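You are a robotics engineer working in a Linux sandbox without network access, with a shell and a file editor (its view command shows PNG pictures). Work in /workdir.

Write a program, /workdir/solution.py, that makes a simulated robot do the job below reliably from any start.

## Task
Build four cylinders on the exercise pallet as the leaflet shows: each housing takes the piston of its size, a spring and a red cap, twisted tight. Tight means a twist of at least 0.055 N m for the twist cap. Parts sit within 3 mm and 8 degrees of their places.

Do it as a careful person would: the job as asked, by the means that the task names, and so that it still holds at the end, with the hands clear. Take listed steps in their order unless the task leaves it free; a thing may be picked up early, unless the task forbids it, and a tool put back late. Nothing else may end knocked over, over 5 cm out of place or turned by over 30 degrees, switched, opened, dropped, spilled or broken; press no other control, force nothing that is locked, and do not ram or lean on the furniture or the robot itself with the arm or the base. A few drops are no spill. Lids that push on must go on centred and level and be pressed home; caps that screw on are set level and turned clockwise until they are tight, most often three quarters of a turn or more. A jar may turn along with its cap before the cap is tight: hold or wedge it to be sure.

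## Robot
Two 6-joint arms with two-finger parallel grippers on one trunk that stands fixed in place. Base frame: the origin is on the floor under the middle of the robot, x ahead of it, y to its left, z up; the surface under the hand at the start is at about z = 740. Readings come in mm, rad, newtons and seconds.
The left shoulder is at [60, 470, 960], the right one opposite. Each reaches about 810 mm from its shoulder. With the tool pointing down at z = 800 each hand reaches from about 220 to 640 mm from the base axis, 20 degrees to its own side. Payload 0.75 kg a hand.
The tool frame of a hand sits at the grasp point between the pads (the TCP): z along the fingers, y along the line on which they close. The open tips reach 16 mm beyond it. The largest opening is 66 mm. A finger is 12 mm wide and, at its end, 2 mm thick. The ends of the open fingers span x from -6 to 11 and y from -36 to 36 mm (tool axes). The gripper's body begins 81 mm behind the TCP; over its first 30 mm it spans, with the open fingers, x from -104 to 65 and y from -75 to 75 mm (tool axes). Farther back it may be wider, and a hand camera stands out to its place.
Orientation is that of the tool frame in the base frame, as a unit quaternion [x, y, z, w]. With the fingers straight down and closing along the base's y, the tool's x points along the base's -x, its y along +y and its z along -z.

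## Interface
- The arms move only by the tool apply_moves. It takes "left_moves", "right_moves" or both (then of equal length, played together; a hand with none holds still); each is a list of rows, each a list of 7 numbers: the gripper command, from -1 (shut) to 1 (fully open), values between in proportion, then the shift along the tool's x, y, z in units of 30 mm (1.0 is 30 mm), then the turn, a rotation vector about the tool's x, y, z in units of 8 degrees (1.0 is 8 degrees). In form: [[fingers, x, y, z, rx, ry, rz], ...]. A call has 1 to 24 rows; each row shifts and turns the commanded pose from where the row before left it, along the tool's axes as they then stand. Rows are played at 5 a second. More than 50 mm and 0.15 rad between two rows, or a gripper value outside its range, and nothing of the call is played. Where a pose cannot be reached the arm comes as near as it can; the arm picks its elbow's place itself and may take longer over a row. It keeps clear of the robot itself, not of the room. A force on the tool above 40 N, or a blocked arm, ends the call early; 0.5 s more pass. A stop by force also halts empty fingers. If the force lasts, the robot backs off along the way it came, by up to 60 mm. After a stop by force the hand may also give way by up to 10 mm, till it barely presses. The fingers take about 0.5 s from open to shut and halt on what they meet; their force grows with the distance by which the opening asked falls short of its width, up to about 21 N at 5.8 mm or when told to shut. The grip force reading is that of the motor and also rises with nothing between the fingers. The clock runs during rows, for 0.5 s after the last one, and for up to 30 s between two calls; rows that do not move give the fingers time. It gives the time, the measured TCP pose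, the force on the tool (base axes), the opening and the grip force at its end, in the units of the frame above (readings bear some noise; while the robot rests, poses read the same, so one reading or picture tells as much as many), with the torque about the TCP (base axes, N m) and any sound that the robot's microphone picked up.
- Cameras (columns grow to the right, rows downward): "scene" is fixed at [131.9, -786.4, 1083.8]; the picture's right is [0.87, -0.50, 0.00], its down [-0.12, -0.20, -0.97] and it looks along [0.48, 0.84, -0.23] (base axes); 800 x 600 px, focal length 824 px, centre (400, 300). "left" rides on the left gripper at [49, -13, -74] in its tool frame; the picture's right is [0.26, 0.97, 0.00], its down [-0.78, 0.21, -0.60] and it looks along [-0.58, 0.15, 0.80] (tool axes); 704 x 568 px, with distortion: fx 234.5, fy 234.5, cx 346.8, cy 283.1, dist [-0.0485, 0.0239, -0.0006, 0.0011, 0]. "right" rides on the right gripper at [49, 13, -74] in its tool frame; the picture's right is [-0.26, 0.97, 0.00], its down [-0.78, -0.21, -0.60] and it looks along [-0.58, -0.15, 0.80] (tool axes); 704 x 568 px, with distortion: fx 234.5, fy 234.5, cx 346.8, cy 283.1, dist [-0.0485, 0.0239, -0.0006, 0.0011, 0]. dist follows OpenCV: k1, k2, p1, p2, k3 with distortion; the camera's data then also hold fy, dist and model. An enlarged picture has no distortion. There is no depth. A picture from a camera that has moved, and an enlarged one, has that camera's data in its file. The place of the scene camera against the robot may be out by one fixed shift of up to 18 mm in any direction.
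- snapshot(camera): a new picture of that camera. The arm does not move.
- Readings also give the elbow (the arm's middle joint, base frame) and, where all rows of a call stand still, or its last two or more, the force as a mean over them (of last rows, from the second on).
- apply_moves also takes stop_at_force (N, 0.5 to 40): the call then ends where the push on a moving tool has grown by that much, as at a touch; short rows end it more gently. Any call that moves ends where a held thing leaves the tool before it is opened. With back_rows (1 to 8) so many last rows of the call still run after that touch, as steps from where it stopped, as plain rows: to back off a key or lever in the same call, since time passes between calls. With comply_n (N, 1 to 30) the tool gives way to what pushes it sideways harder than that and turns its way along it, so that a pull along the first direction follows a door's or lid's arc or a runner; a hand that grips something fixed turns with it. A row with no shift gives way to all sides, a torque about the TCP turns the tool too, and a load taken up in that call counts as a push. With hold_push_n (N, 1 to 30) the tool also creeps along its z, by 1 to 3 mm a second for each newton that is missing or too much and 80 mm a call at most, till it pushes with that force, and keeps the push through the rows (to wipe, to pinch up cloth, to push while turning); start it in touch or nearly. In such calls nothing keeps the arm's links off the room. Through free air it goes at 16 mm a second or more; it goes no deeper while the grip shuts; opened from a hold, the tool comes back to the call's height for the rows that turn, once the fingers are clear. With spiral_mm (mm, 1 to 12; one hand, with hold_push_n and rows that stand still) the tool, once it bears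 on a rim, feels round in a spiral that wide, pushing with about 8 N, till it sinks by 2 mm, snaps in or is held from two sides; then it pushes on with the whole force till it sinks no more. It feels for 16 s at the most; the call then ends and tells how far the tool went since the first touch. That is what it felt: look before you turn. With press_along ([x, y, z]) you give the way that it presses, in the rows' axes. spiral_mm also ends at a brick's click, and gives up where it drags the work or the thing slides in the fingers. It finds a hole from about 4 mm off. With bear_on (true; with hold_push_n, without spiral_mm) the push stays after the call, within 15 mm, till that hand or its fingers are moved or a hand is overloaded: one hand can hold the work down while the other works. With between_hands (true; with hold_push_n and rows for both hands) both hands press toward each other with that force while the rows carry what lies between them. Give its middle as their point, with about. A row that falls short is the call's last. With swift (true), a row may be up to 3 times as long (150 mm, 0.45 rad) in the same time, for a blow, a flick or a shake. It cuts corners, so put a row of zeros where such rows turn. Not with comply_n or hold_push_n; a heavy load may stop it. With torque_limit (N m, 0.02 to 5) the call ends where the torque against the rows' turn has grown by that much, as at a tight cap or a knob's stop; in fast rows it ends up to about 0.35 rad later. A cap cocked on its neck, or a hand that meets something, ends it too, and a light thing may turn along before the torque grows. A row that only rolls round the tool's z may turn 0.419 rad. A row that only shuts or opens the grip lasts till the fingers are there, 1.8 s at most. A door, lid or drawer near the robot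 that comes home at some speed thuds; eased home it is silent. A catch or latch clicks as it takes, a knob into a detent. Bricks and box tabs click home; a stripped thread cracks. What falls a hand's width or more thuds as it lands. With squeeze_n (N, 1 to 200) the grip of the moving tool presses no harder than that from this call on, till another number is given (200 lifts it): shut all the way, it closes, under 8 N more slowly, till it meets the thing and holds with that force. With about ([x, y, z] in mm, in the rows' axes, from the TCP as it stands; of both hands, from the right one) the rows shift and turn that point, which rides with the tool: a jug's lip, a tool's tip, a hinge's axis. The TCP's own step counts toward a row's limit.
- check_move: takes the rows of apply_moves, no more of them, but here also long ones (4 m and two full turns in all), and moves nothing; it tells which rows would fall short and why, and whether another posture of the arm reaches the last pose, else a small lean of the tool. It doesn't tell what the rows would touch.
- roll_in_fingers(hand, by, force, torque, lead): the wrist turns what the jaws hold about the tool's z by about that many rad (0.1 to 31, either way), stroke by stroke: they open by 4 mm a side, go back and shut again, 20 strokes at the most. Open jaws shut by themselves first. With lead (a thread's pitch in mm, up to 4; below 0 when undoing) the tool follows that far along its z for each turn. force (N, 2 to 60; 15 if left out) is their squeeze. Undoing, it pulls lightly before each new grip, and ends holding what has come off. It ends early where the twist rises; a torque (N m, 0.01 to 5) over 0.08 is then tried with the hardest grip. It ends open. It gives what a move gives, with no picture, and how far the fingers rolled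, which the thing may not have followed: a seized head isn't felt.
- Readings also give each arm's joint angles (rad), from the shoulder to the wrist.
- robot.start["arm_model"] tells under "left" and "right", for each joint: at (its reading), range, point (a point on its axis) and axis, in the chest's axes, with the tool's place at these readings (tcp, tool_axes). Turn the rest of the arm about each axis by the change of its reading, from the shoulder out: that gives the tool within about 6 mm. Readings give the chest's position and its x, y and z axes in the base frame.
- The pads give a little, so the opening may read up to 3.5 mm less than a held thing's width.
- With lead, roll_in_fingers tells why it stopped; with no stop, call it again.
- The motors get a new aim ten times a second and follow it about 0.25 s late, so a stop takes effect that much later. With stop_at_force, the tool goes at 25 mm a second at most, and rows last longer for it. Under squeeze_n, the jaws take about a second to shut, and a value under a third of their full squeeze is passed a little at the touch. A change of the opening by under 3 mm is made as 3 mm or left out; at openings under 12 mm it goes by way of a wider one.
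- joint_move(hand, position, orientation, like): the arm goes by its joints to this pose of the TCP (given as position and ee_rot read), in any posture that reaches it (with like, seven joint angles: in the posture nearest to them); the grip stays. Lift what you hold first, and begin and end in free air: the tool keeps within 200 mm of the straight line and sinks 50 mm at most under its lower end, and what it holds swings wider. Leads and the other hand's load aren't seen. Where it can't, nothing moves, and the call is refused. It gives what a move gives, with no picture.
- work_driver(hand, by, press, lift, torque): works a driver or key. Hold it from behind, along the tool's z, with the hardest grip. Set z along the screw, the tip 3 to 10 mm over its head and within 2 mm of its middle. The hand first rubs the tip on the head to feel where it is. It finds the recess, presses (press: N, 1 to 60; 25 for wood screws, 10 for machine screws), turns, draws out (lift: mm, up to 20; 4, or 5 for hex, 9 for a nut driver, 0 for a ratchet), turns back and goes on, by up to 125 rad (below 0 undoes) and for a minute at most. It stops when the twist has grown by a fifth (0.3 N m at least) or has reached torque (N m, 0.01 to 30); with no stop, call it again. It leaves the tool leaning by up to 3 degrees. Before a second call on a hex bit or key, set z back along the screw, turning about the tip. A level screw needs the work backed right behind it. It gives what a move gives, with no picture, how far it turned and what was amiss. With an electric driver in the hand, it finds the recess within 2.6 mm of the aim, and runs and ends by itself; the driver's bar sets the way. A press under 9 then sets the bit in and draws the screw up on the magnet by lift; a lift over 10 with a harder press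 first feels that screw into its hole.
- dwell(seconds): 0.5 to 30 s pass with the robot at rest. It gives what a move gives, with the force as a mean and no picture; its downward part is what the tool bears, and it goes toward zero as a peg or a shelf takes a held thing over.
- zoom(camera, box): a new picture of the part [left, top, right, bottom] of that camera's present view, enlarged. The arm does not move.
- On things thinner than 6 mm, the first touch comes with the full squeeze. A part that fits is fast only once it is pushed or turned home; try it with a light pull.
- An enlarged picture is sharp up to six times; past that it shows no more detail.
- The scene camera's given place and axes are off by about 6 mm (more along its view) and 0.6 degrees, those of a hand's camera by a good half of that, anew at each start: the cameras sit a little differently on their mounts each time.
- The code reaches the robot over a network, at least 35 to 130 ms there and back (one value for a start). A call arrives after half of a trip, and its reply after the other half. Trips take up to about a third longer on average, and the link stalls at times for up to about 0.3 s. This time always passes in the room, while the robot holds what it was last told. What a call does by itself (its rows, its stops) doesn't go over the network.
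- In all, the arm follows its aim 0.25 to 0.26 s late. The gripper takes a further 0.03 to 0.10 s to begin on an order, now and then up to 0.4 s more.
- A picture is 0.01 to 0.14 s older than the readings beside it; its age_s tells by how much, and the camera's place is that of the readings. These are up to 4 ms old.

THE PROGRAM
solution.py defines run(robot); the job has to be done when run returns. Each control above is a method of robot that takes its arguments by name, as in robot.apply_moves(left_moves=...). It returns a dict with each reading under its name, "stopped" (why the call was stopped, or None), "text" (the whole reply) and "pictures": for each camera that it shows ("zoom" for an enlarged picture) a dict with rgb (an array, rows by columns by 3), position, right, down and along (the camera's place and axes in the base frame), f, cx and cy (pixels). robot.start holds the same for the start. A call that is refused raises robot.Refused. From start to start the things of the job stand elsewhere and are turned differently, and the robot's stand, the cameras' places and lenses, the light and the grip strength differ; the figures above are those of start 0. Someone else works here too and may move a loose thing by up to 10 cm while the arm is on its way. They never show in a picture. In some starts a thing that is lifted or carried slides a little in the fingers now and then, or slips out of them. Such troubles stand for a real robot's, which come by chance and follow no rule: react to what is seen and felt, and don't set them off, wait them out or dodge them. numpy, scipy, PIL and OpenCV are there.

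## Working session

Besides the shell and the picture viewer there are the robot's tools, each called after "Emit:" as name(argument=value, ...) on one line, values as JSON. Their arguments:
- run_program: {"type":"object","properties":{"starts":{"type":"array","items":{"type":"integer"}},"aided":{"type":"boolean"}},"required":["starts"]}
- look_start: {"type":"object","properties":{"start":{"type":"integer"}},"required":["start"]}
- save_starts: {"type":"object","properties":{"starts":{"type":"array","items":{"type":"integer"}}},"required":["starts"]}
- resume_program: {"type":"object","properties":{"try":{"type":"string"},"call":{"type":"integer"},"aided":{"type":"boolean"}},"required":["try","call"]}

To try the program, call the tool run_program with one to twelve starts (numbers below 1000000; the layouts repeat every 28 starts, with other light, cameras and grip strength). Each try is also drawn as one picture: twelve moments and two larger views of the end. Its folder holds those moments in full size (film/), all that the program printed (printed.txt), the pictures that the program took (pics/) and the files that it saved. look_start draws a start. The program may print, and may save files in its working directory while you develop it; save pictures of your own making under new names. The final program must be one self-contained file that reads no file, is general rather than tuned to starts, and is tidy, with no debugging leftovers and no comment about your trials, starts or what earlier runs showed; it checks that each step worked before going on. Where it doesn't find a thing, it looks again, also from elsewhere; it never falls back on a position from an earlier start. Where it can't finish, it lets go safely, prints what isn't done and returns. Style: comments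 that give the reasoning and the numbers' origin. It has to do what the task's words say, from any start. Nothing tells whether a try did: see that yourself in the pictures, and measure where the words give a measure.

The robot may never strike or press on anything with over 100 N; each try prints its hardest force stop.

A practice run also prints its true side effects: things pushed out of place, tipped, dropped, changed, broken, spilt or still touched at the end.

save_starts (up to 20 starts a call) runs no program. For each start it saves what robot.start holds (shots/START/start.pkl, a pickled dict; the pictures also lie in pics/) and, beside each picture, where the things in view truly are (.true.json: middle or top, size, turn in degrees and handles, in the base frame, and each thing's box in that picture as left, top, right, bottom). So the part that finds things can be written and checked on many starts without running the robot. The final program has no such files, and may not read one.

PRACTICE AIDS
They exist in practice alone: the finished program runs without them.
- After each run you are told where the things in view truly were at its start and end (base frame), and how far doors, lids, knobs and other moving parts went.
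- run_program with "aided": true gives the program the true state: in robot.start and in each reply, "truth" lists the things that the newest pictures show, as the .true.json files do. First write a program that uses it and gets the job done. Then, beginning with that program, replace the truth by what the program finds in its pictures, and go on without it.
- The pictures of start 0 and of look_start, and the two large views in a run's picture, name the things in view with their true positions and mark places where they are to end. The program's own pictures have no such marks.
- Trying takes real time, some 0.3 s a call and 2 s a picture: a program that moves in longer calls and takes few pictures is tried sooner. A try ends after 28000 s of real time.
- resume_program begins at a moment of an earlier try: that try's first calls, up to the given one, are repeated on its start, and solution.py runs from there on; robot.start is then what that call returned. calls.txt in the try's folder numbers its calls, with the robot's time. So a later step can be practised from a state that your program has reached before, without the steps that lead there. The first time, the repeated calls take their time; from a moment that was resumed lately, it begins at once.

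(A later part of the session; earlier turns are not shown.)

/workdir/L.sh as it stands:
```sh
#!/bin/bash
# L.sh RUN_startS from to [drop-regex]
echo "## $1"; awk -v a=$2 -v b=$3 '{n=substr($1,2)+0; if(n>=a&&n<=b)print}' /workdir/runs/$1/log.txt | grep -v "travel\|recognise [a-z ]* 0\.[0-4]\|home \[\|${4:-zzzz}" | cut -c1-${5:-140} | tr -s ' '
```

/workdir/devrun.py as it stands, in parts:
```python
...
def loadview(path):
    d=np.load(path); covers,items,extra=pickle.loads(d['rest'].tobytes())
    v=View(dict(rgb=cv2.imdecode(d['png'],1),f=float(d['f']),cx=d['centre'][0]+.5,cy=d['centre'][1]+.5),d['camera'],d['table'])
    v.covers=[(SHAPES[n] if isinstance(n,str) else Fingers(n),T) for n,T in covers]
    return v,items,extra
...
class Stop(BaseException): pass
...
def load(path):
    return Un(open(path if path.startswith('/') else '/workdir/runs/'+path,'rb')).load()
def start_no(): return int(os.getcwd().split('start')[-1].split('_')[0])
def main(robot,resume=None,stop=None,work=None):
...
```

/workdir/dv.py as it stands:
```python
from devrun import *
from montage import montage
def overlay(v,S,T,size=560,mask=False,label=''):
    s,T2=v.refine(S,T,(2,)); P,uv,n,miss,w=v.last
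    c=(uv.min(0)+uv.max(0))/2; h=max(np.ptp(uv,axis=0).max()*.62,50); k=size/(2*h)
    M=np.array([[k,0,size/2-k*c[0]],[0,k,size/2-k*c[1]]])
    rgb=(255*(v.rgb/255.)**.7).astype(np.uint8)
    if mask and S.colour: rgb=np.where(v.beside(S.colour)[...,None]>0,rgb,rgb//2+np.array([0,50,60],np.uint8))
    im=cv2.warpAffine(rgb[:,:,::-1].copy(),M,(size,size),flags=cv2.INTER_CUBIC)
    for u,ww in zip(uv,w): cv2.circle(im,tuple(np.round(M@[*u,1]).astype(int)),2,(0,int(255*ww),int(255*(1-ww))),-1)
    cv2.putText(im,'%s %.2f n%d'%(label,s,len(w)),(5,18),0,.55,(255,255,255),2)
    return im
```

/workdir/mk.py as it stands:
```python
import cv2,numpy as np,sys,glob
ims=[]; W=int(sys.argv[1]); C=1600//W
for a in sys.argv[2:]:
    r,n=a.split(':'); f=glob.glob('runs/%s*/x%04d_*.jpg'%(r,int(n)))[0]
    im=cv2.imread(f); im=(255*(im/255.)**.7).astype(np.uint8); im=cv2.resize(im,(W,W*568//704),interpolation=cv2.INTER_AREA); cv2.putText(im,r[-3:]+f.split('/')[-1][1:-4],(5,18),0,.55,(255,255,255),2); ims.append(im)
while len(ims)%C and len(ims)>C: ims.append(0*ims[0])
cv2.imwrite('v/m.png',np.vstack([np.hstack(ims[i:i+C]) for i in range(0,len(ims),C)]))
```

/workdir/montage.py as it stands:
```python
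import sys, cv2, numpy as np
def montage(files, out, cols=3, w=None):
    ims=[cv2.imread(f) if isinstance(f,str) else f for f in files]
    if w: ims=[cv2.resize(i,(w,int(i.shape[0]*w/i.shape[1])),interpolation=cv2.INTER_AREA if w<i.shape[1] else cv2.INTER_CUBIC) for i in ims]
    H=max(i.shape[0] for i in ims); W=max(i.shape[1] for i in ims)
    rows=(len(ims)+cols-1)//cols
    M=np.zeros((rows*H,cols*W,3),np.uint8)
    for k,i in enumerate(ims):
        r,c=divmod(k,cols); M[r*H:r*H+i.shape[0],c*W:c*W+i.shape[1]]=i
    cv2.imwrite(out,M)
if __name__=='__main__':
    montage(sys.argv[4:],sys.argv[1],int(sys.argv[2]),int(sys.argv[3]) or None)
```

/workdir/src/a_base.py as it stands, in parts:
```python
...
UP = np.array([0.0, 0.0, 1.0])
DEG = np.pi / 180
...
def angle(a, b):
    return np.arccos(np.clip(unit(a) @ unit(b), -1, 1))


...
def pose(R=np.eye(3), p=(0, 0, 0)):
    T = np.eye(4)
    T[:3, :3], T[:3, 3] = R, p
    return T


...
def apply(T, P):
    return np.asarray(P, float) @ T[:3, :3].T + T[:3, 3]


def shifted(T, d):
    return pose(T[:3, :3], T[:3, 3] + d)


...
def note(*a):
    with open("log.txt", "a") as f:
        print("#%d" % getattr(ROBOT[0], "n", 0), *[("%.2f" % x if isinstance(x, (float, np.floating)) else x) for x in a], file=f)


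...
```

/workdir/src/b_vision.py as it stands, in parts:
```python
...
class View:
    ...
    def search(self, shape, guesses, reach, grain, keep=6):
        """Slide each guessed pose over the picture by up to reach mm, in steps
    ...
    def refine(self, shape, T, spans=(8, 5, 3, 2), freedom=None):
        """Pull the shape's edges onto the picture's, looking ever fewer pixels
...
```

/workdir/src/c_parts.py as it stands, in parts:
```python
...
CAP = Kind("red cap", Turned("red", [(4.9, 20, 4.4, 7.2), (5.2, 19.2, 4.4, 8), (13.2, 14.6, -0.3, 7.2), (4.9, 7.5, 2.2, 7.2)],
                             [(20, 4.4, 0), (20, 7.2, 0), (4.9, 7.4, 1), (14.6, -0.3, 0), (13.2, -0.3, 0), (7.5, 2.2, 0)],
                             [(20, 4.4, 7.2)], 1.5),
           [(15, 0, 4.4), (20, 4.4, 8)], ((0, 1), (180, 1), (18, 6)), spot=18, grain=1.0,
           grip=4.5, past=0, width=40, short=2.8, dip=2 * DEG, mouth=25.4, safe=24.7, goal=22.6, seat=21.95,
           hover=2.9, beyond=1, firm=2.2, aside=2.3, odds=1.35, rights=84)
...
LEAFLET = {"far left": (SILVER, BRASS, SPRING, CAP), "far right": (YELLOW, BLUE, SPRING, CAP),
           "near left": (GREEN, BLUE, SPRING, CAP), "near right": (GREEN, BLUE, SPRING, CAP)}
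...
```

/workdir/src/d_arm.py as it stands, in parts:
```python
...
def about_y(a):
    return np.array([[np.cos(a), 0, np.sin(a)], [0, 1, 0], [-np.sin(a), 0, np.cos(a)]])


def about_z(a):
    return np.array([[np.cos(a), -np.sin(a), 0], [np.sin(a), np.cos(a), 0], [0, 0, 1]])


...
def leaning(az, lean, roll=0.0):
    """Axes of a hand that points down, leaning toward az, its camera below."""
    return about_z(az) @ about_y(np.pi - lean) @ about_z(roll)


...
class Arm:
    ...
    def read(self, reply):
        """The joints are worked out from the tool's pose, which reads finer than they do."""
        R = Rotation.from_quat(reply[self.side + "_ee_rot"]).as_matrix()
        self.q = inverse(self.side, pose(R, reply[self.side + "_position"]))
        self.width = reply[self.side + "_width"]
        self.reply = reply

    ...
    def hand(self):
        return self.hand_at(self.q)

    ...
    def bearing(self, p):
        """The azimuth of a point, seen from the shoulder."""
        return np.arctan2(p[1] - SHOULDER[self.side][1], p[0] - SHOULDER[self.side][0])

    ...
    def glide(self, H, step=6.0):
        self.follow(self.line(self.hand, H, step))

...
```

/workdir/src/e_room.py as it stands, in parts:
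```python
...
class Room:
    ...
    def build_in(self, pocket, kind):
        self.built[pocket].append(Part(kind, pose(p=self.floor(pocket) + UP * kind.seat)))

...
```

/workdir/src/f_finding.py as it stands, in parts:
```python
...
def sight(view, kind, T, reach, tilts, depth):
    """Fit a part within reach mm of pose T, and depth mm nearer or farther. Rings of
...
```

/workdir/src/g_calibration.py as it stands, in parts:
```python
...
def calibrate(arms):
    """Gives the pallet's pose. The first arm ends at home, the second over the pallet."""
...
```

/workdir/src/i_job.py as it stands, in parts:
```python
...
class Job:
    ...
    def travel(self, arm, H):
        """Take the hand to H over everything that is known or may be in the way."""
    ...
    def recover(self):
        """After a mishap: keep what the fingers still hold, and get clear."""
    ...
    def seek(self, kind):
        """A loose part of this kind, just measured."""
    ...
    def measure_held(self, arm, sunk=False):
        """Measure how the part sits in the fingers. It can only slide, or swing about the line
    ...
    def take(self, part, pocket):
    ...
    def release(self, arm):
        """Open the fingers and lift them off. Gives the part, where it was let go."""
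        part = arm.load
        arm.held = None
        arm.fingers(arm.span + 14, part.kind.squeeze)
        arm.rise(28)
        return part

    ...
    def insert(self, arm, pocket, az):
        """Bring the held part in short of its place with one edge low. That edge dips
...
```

```bash
cd /workdir && ./L.sh 062_start297 115 166 'lower' 130 | head -40; ./L.sh 062_start294 417 470 'lower\|housing 0.[5-9]\|seated' 130 | head -40; python3 mk.py 400 062_start297:162 062_start297:165 062_start297:174 062_start297:188 062_start294:395 062_start294:397 062_start294:516 062_start294:532
```

```text
## 062_start297
#115 CHAOS drop green housing [445.8 389. 786.5]
#117 MISHAP chaos: the held thing left the tool
#123 recognise green housing 0.59 [394.2 386.7 761. ] tilt 90.16 low 740.96 out True
#126 recognise green housing 0.75 [394.5 386.2 760.9] tilt 90.28 low 740.84 out True
#126 grasp left cost 7.93 lean 45.28 pitch 45.00 way [ 0.6 0. -1. ] span 40 open 56
#128 MISHAP the arm fell short
#137 recognise green housing 0.70 [627.2 442.4 762.6] tilt 0.41 low 749.95 out True
#137 grasp left cost 0.24 lean 20.00 pitch 20.00 way [ 0.6 0.2 -1. ] span 40 open 56
#139 watch green housing 0.76 moved [-0.3 0.6 -0.7] tilt 0.35 low 749.26
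#144 watch green housing 0.74 moved [-0.5 0.1 -0.6] tilt 0.27 low 748.70
#145 shut miss [-0.6 -0.7 1.7] w 38.80
#148 held 0.78 slid [-0.7 0.1 -0.1] swung 0.32 pitch 19.23 w 38.80 y 0.01
#155 held 0.75 slid [ 0. 0. -0.1] swung 0.06 pitch 19.28 w 38.80 y 0.03
#155 down [0.3 0.3 1.4] spare 1.59 tilt [4.2 0.1]
#158 seated? green housing True 0.74 [ 0.9 -0.3 0.4] tilt 0.11
#158 ===== 0 near right t 251 real 297
#163 recognise green housing 0.71 [394.4 385.8 761.5] tilt 90.13 low 741.50 out True
#163 grasp left cost 4.32 lean 45.13 pitch 45.00 way [ 0.6 0. -1. ] span 40 open 56
#165 watch green housing 0.43 moved [ 0.2 0.3 -1.4] tilt 89.99 low 738.65
## 062_start294
#417 watch black spring 0.34 moved [ 5.3 -2.2 -5.9] tilt 26.45 low 803.93
#417 MISHAP the black spring is not where it was
#425 astray 0.67 [ 13. -10. 21.4] tilt 21.85
#425 grasp left cost 14.16 lean 51.39 pitch 30.00 way [ 0.6 -0.2 -1. ] span 14 open 30
#427 watch black spring 0.31 moved [ 4.7 3. -2.4] tilt 22.19 low 805.31
#427 MISHAP the black spring is not where it was
#435 astray 0.67 [ 12.9 -10.1 21.2] tilt 21.78
#435 grasp left cost 19.58 lean 31.54 pitch 10.00 way [ 0.6 -0.2 -1. ] span 14 open 30
#438 watch black spring 0.70 moved [ 6.8 -2. -22.5] tilt 16.20 low 785.33
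#447 STOPPED stopped in row 2 (left hand): the force on the tool passed its limit at 42 N (the readings are from after the stop); 
#447 MISHAP stopped in row 2 (left hand): the force on the tool passed its limit at 42 N (the readings are from after the stop); t
#450 housing 0.17 [ 3.7 -0.1 0.6] n 301
#454 housing 0.09 [ 2.7 2.6 -1.8] n 383
#456 astray 0.68 [ 19.2 -43.2 -42.7] tilt 99.22
#459 recognise black spring 0.87 [702.8 37.9 746.5] tilt 90.18 low 739.50 out True
```

View /workdir/v/m.png

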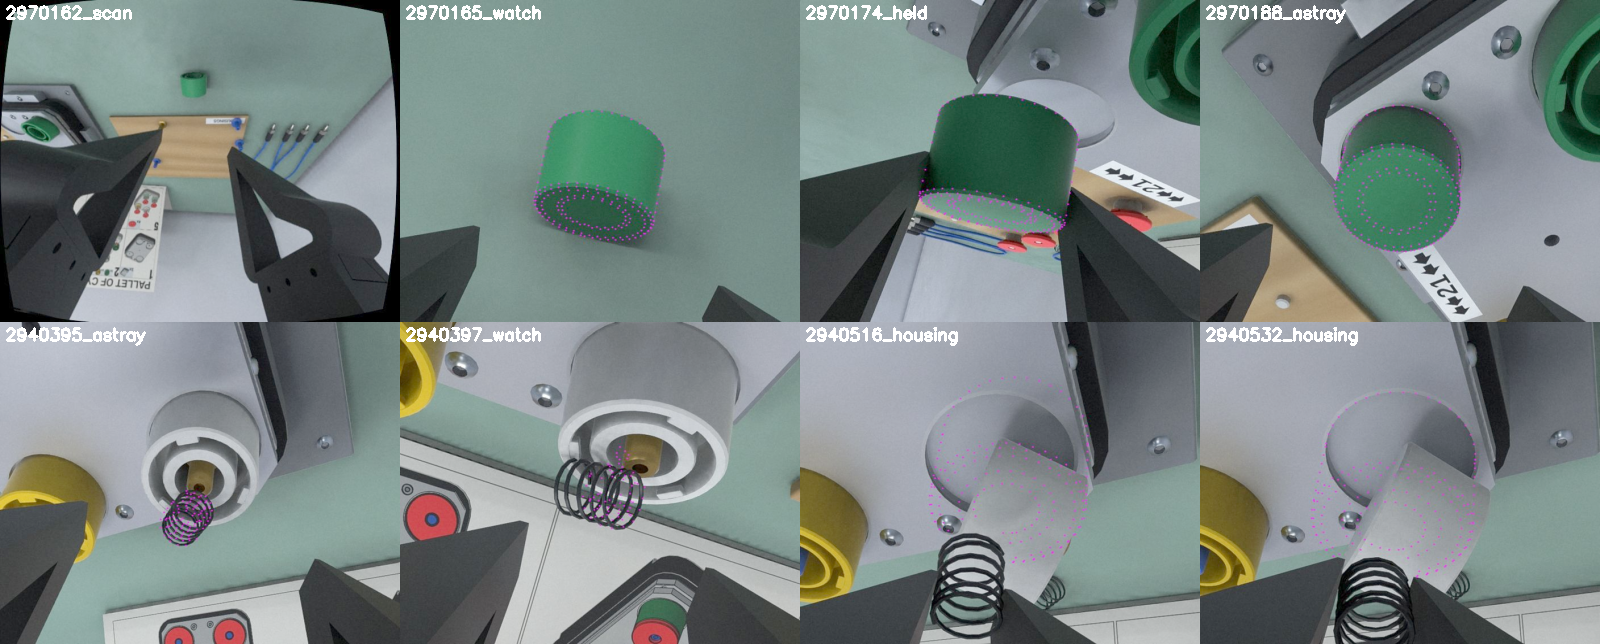

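```bash
cd /workdir && ./L.sh 062_start296 852 870 'lower' 130; ./L.sh 062_start298 535 562 'lower' 130; ./L.sh 060_start283 700 712 lower 130; grep -c "left the tool; the" runs/05[1-9]_*/log.txt runs/06*/log.txt | grep -v ":0"; cat > t85.py <<'E'
from dv import *
ims=[]
for n,tag in ((123,'rec'),(126,'rec'),(163,'rec'),(165,'watch')):
    v,items,_=loadview('runs/062_start297/x%04d_%s.npz'%(n,tag)); k=GREEN; T=items[0][1]
    M=T@pose(about_y(np.pi),2*k.middle)
    s,M=sight(v,k,M,5,SLIGHTLY,3)
    print(n,T[:3,2]*10,v.refine(k.shape,T,(2,))[0],'mirror',s,M[:3,2]*10,angle(T[:3,2],v.eye-T[:3,3])/DEG)
    ims+=[overlay(v,k.shape,T,400,label=str(n)),overlay(v,k.shape,M,400,label='mirror')]
montage(ims[::2]+ims[1::2],'v/m.png',4)
E
OMP_NUM_THREADS=1 python3 t85.py
```

```text
## 062_start296
#852 recognise red cap 0.85 [ 603.1 -329.3 761.3] tilt 0.67 low 757.18 out True
#853 recognise red cap 0.85 [ 602.5 -259.4 760.9] tilt 0.80 low 756.67 out True
#853 grasp right cost 1.33 lean 30.00 pitch 30.00 way [ 0.5 0.4 -1. ] span 40 open 56
#855 watch red cap 0.84 moved [-1.1 0.8 0.6] tilt 0.23 low 757.37
#859 watch red cap 0.81 moved [0. 0.3 0.2] tilt 0.35 low 757.58
#860 shut miss [-1. -0.2 -0.4] w 38.20
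#861 STOPPED stopped in row 10 (right hand): the held thing left the tool; the commanded pose is now the measured one
#861 MISHAP stopped in row 10 (right hand): the held thing left the tool; the commanded pose is now the measured one
#866 recognise red cap 0.84 [ 611.4 -249.7 759.3] tilt 36.46 low 747.20 out True
#869 recognise red cap 0.83 [ 604.8 -328.6 760.5] tilt 0.77 low 756.32 out True
#869 grasp right cost 1.68 lean 30.00 pitch 30.00 way [ 0.5 0.3 -1. ] span 40 open 56
## 062_start298
#537 recognise red cap 0.85 [ 608.9 -262.3 763.2] tilt 0.89 low 759.01 out True
#537 grasp right cost 1.22 lean 30.00 pitch 30.00 way [ 0.5 0.4 -1. ] span 40 open 56
#539 watch red cap 0.85 moved [-0.2 -0.7 0.3] tilt 0.27 low 759.52
#543 watch red cap 0.81 moved [-0.4 0.3 0.4] tilt 0.60 low 759.80
#544 shut miss [ 0.5 1. -0.1] w 38.20
#546 STOPPED stopped in row 14 (right hand): the held thing left the tool; the commanded pose is now the measured one
#546 MISHAP stopped in row 14 (right hand): the held thing left the tool; the commanded pose is now the measured one
#550 seated? red cap False 0.03 [ 1.9 -1.3 -5.7] tilt 0.67
#553 seated? red cap False 0.00 [-3.2 2.9 5.9] tilt 20.49
#554 astray 0.30 [ 20.8 -37.5 -16.4] tilt 26.31
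#557 TRUE housing[465 68] t0 z[789 814] cap[473 39] t47 z[786 829] yaw 39 REL 322
#557 recognise red cap 0.80 [471.3 43.7 807.6] tilt 47.14 low 793.31 out True
#557 grasp left cost 9.65 lean 2.86 pitch 50.00 way [ 0.6 -0.3 -1. ] span 40 open 56
#559 TRUE housing[465 68] t0 z[789 814] cap[473 39] t47 z[786 829] yaw 39 REL 322
#559 watch red cap 0.78 moved [ 0.3 -0.6 0.5] tilt 47.16 low 793.80
## 060_start283
#703 watch red cap 0.83 moved [ 0.1 -0.1 0.2] tilt 0.63 low 757.54
#704 shut miss [ 0.5 -0.1 0.6] w 38.10
#707 held 0.76 slid [-2.2 0. 0.8] swung 1.05 pitch 30.22 w 38.10 y -0.04
#708 TRUE housing[465 68] t0 z[789 814] cap[460 55] t2 z[840 849] yaw 89 REL 289
#708 housing 0.61 [ 0.6 -0.5 1.2] n 259
#709 STOPPED stopped in row 4 (right hand): the held thing left the tool; the commanded pose is now the measured one
#709 MISHAP stopped in row 4 (right hand): the held thing left the tool; the commanded pose is now the measured one
runs/052_start225/log.txt:2
runs/054_start274/log.txt:4
runs/054_start275/log.txt:2
runs/060_start283/log.txt:2
runs/062_start296/log.txt:2
runs/062_start298/log.txt:2
123 [-10.   -0.3  -0. ] 0.5906375759400693 mirror 0.6359836424483832 [10.   0.3 -0.1] 83.37142167321377
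126 [-10.   -0.3  -0. ] 0.7459738904984503 mirror 0.7003208761463625 [10.   0.3 -0. ] 70.16401654977719
163 [10.   0.3 -0. ] 0.7023726533426313 mirror 0.7274575275331209 [-10.   -0.3  -0. ] 103.87175460386814
165 [10.   0.4  0. ] 0.43041507294474196 mirror 0.7135742714412137 [-10.   -0.4  -0.1] 58.460203767918074
```

View /workdir/v/m.png

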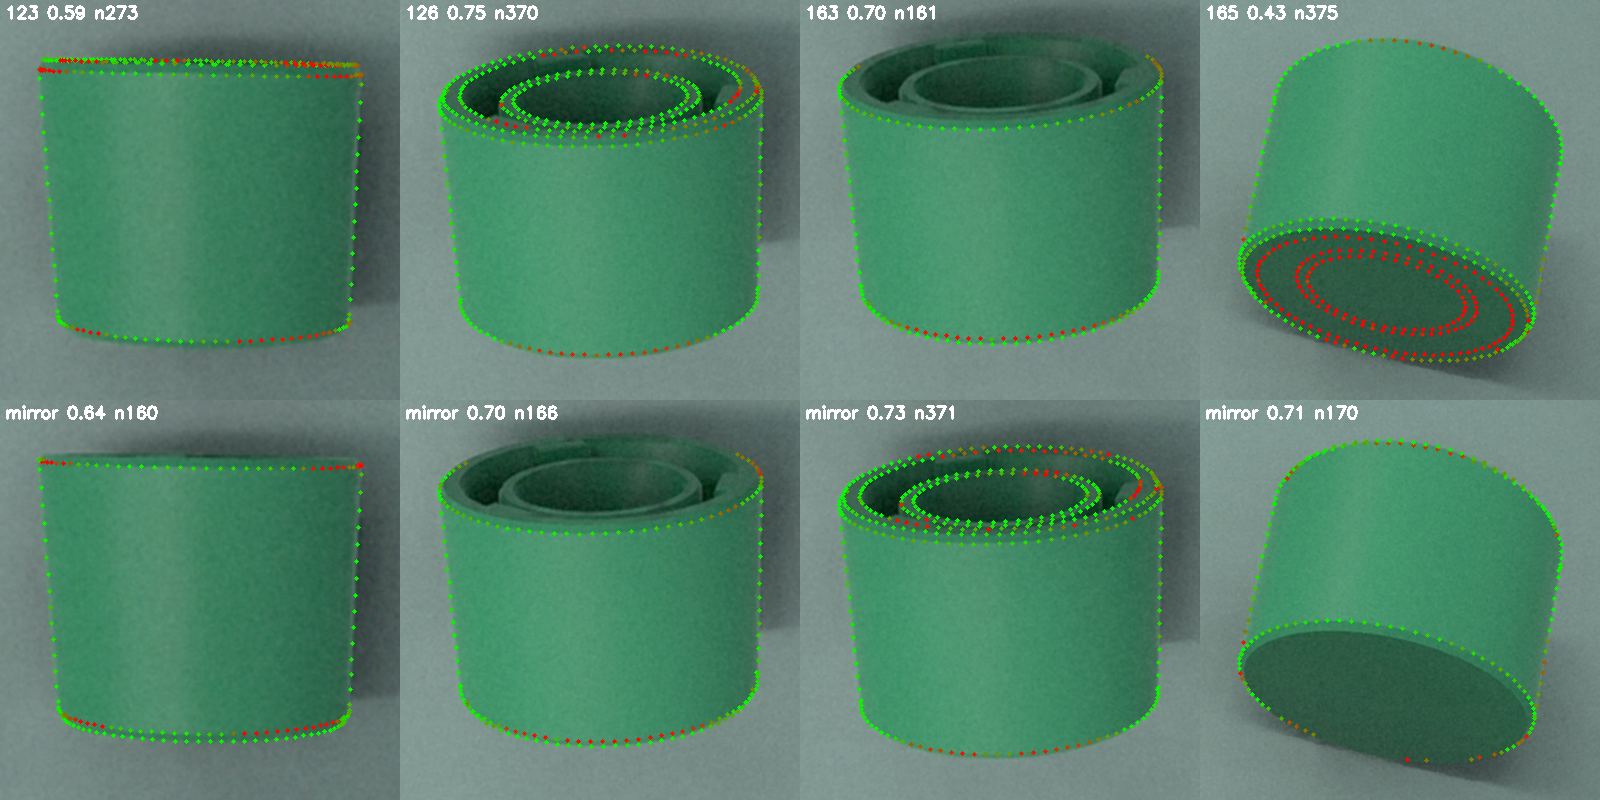

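```bash
cd /workdir && cat > t86.py <<'E'
import glob,re,numpy as np,collections
# slides per part kind, per start
for d in sorted(glob.glob('runs/054_*')+glob.glob('runs/060_*')+glob.glob('runs/062_*')):
    kind=None; out=[]; first=False
    for l in open(d+'/log.txt'):
        m=re.search(r'watch \w+ (\w+)',l)
        if m: kind=m.group(1)
        if ' shut ' in l: first=True; w=l.split()[-1]
        m=re.search(r'held (\S+) slid \[(.*?)\] swung (\S+)',l)
        if m:
            s=np.array(m.group(2).split(),float)
            if float(m.group(1))>.5 and (np.linalg.norm(s)>2 or float(m.group(3))>5): out.append('%s%s%s %s %d°'%(l.split()[0],kind[:3],'' if first else '*',np.round(s[[0,2]],0).astype(int),float(m.group(3))))
            first=False
        if 'STOPPED' in l and 'left the tool' in l: out.append('%s OUT %s'%(l.split()[0],kind))
    print(d[5:8],d[-3:],' | '.join(out)[:230])
E
python3 t86.py
```

```text
054 252 #483spr* [-3  0] 10°
054 254 #605cap* [1 1] 5°
054 255 #283pis [ 7 -2] 12°
054 256 #116hou* [ 2 -2] 6° | #334pis [3 0] 1° | #782cap [-1  1] 5° | #838cap [-2  0] 2° | #932cap [-3  0] 2°
054 258 
054 259 #305pis [0 2] 4°
054 264 #303pis [-2  1] 1° | #655cap [-5  1] 1° | #737cap [-2  0] 1°
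054 266 #528cap [-4  1] 0° | #718cap [-2  0] 1°
054 271 #92hou [0 2] 2°
054 274 #594cap [-2  0] 0° | #647 OUT cap | #667 OUT cap | #753cap [-4  0] 4°
054 275 #172pis [0 0] 1° | #242pis [2 4] 2° | #480 OUT cap | #515cap [-3  1] 1°
054 277 
060 280 #467spr [0 2] 0° | #728cap [-2  1] 0°
060 281 #239pis [-2  0] 1° | #289pis [-2  0] 0° | #501cap [-2  1] 1°
060 282 #266pis [1 1] 1°
060 283 #189pis [2 0] 0° | #343pis [ 2 -2] 1° | #707cap [-2  1] 1° | #709 OUT cap
060 284 #80hou [0 3] 1° | #106hou [-3  0] 0° | #286pis [-2  3] 10°
060 285 
060 286 
060 287 #318pis [-2  1] 1°
060 288 #603cap [-2  1] 0°
060 289 #136hou [ 1 -2] 0° | #245pis [-2 -2] 4° | #361spr [2 2] 0° | #545cap [ 0 -2] 0°
060 290 #455spr* [-4 -9] 28° | #490spr [-2  1] 0° | #513spr* [-1  3] 9°
060 291 #68hou [-2  0] 0° | #161hou [-2  0] 0° | #185hou [2 3] 2° | #308pis [-2  0] 1° | #588spr [1 2] 0°
062 292 #177pis [ 1 -3] 4° | #206pis [-2  0] 0° | #227pis [ 0 -2] 2° | #547spr [ 5 -2] 14° | #740spr [-2  2] 7° | #1090cap* [-2  1] 0°
062 293 #670cap [-2  0] 1° | #735cap* [1 0] 5°
062 294 #54hou [2 1] 9° | #243pis [-2 -1] 4° | #531spr* [-5 -9] 20°
062 295 #152hou [-2  0] 0° | #565spr [-2  0] 0° | #657cap [-2  1] 0° | #788cap [-2  0] 0°
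062 296 #196pis [1 2] 1° | #501spr* [ 1 -1] 5° | #727cap [-2  0] 1° | #861 OUT cap | #907cap [-2  0] 9° | #965cap [-3  0] 0°
062 297 
062 298 #153hou [0 2] 2° | #546 OUT cap
062 299 #258pis [-1  0] 1°
062 300 #242pis [ 1 -2] 0°
062 301 
062 302 
062 303 #181pis [0 0] 2° | #272pis [ 1 -3] 6°
```

```bash
cd /workdir && grep -A5 '^CAP' src_bak_054/c_parts.py | tail -3; cat t79.py; cat > t87.py <<'E'
# where does the cap's flange sit against the fingertips, as measured in the first 'held' picture
from dv import *
import re
for d in sorted(glob.glob('runs/060_*')+glob.glob('runs/062_*')):
    out=[]; last=None
    L=open(d+'/log.txt').read().splitlines()
    for i,l in enumerate(L):
        if ' shut ' in l and 'red cap' in L[i-1]:
            n=int(l.split()[0][1:]); f=glob.glob(d+'/x%04d_watch.npz'%(n-1))[0]
            z=np.load(f); cov,items,_=pickle.loads(z['rest'].tobytes()); H=cov[0][1]; T=items[0][1]
            X=inv(H)@T; a=apply(X,UP*7.2); s='(%.1f %.1f)'%(a[0],a[2])
            nxt=[m for m in L[i+1:i+8] if ' held ' in m or 'left the tool' in m][:1]
            if nxt and ' held 0' in nxt[0]:
                f=glob.glob(d+'/x%04d_held.npz'%int(nxt[0].split()[0][1:]))[0]; z=np.load(f); cov,items,ex=pickle.loads(z['rest'].tobytes())
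                b=apply(inv(ex[1])@items[0][1],UP*7.2); s+='>(%.1f %.1f)'%(b[0],b[2])
            elif nxt: s+='>OUT' if 'chaos' not in nxt[0] else '>c'
            out.append('%d°'%(angle(X[:3,2],-UP)/DEG)+s)
    print(d[-3:],' '.join(out))
E
python3 t87.py
```

```text
           grip=5, past=0, width=40, short=2.8, dip=2 * DEG, mouth=25.4, safe=24.7, goal=22.6, seat=21.95,
           hover=2.9, firm=3)
KINDS = GREEN, YELLOW, SILVER, CAP, BLUE, BRASS, SPRING  # the large ones first
import re,glob,sys,numpy as np
np.set_printoptions(precision=1,suppress=True,linewidth=200)
for r in sys.argv[1:]:
  D={}
  for f in sorted(glob.glob(f'runs/{r}_*/log.txt')):
    first=False;step=None
    for l in open(f):
        if '=====' in l: step=l.split()[2]
        if ' shut ' in l: first=True
        if 'CHAOS' in l: first=False
        if ' held ' in l and 'slid' in l and first:
            first=False; v=[float(x) for x in re.findall(r'-?\d+\.\d*',l.split('slid')[1])]; D.setdefault(step,[]).append(v[:4])
  for k,v in D.items():
    v=np.array(v); print(r,k,len(v),'x',np.percentile(v[:,0],[0,10,50,90,100]),'z',np.percentile(v[:,2],[0,10,50,90,100]),'swing',np.percentile(v[:,3],[50,90,100]))
280 19°(-0.9 -3.5)>(-0.7 -3.8) 29°(-0.6 -2.6)>(-0.2 -2.5) 40°(0.9 -2.8)>(0.7 -3.4) 30°(0.1 -2.5)>(-0.6 -2.0) 9°(-0.6 -3.1)>(-0.4 -3.8) 19°(-0.0 -2.9)>(0.4 -3.5)
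281 19°(-0.6 -3.8)>(-0.4 -4.1) 24°(0.5 -2.7)>(-1.1 -1.9) 40°(0.9 -2.7)>(0.8 -3.3) 29°(-0.9 -3.2)>(-0.6 -3.5) 19°(-0.2 -3.0)>(-1.1 -3.3)
282 19°(-0.3 -2.9)>(0.1 -3.3) 24°(1.8 -2.1)>(1.8 -2.4) 39°(-0.8 -1.6)>(-3.1 -0.6) 36°(0.5 -2.7)>c 35°(-0.7 -2.2)>(-0.9 -2.5) 29°(0.2 -2.4)>(0.5 -3.0) 20°(1.0 -2.3)>(0.8 -2.8)
283 25°(0.7 -1.8)>(-0.2 -1.7) 24°(0.2 -2.9)>(0.3 -2.9) 40°(-1.4 -1.8)>(-1.3 -2.4) 30°(0.5 -2.0)>(-0.6 -1.0) 29°(-1.7 -1.8)>(-1.4 -2.3) 20°(0.9 -3.0)>(1.3 -3.1)
284 20°(1.2 -3.5)>(0.8 -3.6) 24°(-0.9 -2.5)>(-0.5 -2.6) 39°(-0.5 -2.4)>(-0.5 -4.2) 29°(-0.3 -2.6)>(-0.2 -3.3) 19°(0.2 -2.2)>c 20°(1.1 -2.6)>(1.7 -3.3)
285 
286 25°(0.2 -3.3)>(0.1 -4.1) 24°(-1.3 -2.0)>(-1.1 -2.3) 40°(-0.4 -2.1)>(-0.3 -2.7) 30°(1.0 -2.3)>(0.5 -2.3) 26°(-0.7 -1.9)>(0.1 -2.0) 19°(-0.4 -2.8)>(-0.3 -3.0)
287 29°(1.0 -2.6)>(-0.3 -2.7) 24°(-0.7 -2.6)>(-0.6 -2.6) 39°(-0.9 -2.5)>(-0.5 -3.0) 34°(-1.2 -3.0)>(-2.0 -2.8) 20°(1.0 -2.3)>(-0.3 -3.2)
288 25°(-0.2 -3.0)>(-1.0 -3.3) 24°(0.9 -2.2)>(-0.3 -1.6) 40°(0.6 -3.5)>(0.5 -4.1)
289 44°(0.1 -2.4)>(-0.3 -3.8) 24°(0.5 -3.6)>(0.8 -3.8) 34°(-0.8 -1.5)>(0.2 -3.2) 30°(1.0 -2.4)>(0.9 -2.8) 20°(0.2 -2.7)>(0.4 -3.0)
290 24°(-1.5 -2.8)>(-2.5 -3.1) 24°(0.8 -1.8)>(1.0 -2.0) 39°(-1.3 -2.1)>(-1.1 -2.4) 29°(0.7 -2.5)>(-0.8 -1.9) 20°(1.5 -2.8)>(1.4 -3.3)
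291 24°(0.9 -2.8)>(0.9 -3.0) 24°(-0.2 -2.8)>(0.1 -2.8) 39°(-1.1 -2.7)>(-1.3 -2.8) 35°(0.2 -3.5)>(1.0 -4.1) 20°(-0.8 -3.1)>(-0.6 -3.3) 15°(-0.3 -3.3)>(-0.0 -3.7)
292 24°(1.1 -3.0)>(1.0 -3.5) 24°(-0.5 -2.6)>(-0.0 -3.1) 39°(0.4 -1.8)>(-0.4 -1.5) 29°(-1.0 -2.1)>(-0.8 -2.2) 19°(0.3 -3.0)>(0.7 -3.2)
293 24°(-0.6 -3.2)>(-0.7 -4.0) 24°(-0.5 -2.5)>(-0.3 -2.6) 39°(0.1 -3.0)>(0.7 -4.1) 34°(-0.4 -3.4)>(-0.5 -3.7) 19°(-0.4 -2.8)>(0.0 -3.4) 26°(0.4 -2.4)>(0.4 -2.6) 15°(0.8 -1.5)>(-0.1 -1.6) 24°(-1.3 -1.9)>(-2.0 -1.7)
294 
295 19°(-0.9 -1.9)>(-1.9 -1.7) 24°(-0.3 -3.0)>(-0.4 -3.1) 40°(-0.9 -1.0)>(-0.4 -1.2) 29°(-0.7 -3.2)>(-1.8 -3.3) 20°(-1.4 -3.6)>(-1.3 -3.9)
296 24°(1.1 -2.6)>(0.3 -2.6) 24°(0.0 -1.8)>(0.8 -2.1) 39°(-0.8 -2.3)>(-0.6 -2.5) 29°(-1.2 -2.2)>OUT 30°(-0.1 -1.9)>(-1.2 -2.5) 26°(-0.5 -2.2)>(-2.4 -1.6) 39°(0.1 -2.5)>(-0.5 -3.1)
297 29°(-0.1 -4.2)>(-0.2 -4.4) 14°(0.1 -3.1)>c 133°(-4.0 -0.3)>(-6.1 -1.5) 14°(0.7 -2.8)>(1.5 -2.7) 44°(-1.2 -1.4)>(-1.3 -2.3) 44°(-1.2 -2.4)>(-1.2 -2.8) 24°(0.3 -2.5)>(0.6 -2.7)
298 24°(0.1 -3.0)>(0.1 -3.1) 24°(0.4 -3.7)>(0.3 -3.8) 39°(0.8 -3.0)>(0.8 -3.7) 29°(0.4 -2.8)>OUT 50°(0.5 -1.7)>(0.0 -1.6) 19°(1.9 -1.7)>(2.7 -2.2)
299 19°(-0.0 -3.6)>(-0.1 -3.9) 24°(-0.6 -2.5)>(0.5 -2.7) 39°(-1.0 -2.5)>(-1.2 -2.6) 29°(0.7 -2.6)>(0.9 -3.0) 19°(0.3 -1.8)>(-0.5 -1.7)
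300 19°(1.4 -3.6)>(1.4 -4.1) 24°(1.6 -2.8)>c 29°(0.1 -3.0)>(-0.1 -3.5) 25°(-0.3 -2.6)>(-0.5 -3.1) 0°(-0.2 -3.2)>(-0.0 -3.3) 39°(-1.1 -1.5)>(-1.0 -1.7) 34°(1.1 -2.9)>(0.7 -3.1) 19°(0.4 -3.0)>(1.0 -3.3)
301 24°(0.3 -2.9)>(-1.2 -2.9) 24°(-0.8 -1.7)>(-0.7 -1.5) 39°(-0.2 -3.3)>(0.1 -3.5) 29°(-0.4 -2.9)>(-0.3 -3.1) 19°(0.1 -2.9)>(0.4 -3.3)
302 24°(0.2 -3.7)>(0.1 -4.0) 29°(0.3 -3.5)>(0.8 -3.7) 39°(0.4 -1.5)>(-0.2 -1.1) 34°(-1.6 -2.1)>(-2.3 -1.8) 19°(-1.5 -2.8)>(-1.4 -3.0)
303 24°(1.4 -3.3)>(1.2 -3.7) 24°(0.4 -2.2)>(0.3 -2.4) 40°(0.1 -2.5)>(-0.0 -2.8) 29°(-0.5 -2.6)>(-0.2 -2.9) 20°(-1.0 -2.1)>(-0.4 -2.5)
```

```bash
cd /workdir && cat > x3.py <<'E'
from devrun import *
import devrun
VAR={}
def rise_traced(arm,height):
    if not (arm.held and VAR.get('trace')): return _rise(arm,height)
    H0=arm.hand; A=about_z(arm.bearing(H0[:3,3])); tr=[]
    def play(aims,**o):
        for T in aims:
            Arm.play(arm,[T],**o); tr.append((arm.hand[:3,3]-H0[:3,3])@A)
    arm.play=play
    try: _rise(arm,height)
    finally: del arm.play
    note('TRACE',' '.join('%.1f,%.1f,%.1f'%tuple(t) for t in tr))
_rise=Arm.rise; Arm.rise=rise_traced
def work(job):
    job.room.pallet=calibrate(job.arms[::-1])
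    for pocket in LEAFLET:
        for k in LEAFLET[pocket][:3]: job.room.build_in(pocket,k)
    for i,pocket in enumerate(['near left','near left','near right','far right']):
        try:
            for _ in range(3):
                part=job.seek(CAP)
                if part.lowest>752: break
                job.room.loose.remove(part); job.blanks+=[(CAP,part.middle,part.middle)]*3
            job.take(part,pocket); arm=job.arm
            a=apply(arm.held.pose,UP*7.2); job.measure_held(arm); b=apply(arm.held.pose,UP*7.2)
            note('RES',arm.side,'%d'%(angle(arm.held.pose[:3,2],-UP)/DEG),a[[0,2]],b[[0,2]],'w',arm.width)
            p=np.array([330,-330+i*50.,0]); R=leaning(0,25*DEG); H=pose(R,[330,-420-i*45.,748])
            job.travel(arm,shifted(H,25*UP)); arm.glide(H); job.release(arm)
        except Mishap as e:
            note('RES MISHAP',e); job.recover()
    raise Stop()
E
cat > solution.py <<'E'
import sys; sys.path.insert(0,'/workdir')
import devrun,x3
def run(robot):
    s=devrun.start_no()
    x3.VAR['trace']=s<308
    if s>=312: devrun.CAP.aside,devrun.CAP.grip=5,3.4
    devrun.main(robot,work=x3.work)
E
python3 -c "import x3"
```

```text
(no output)
```

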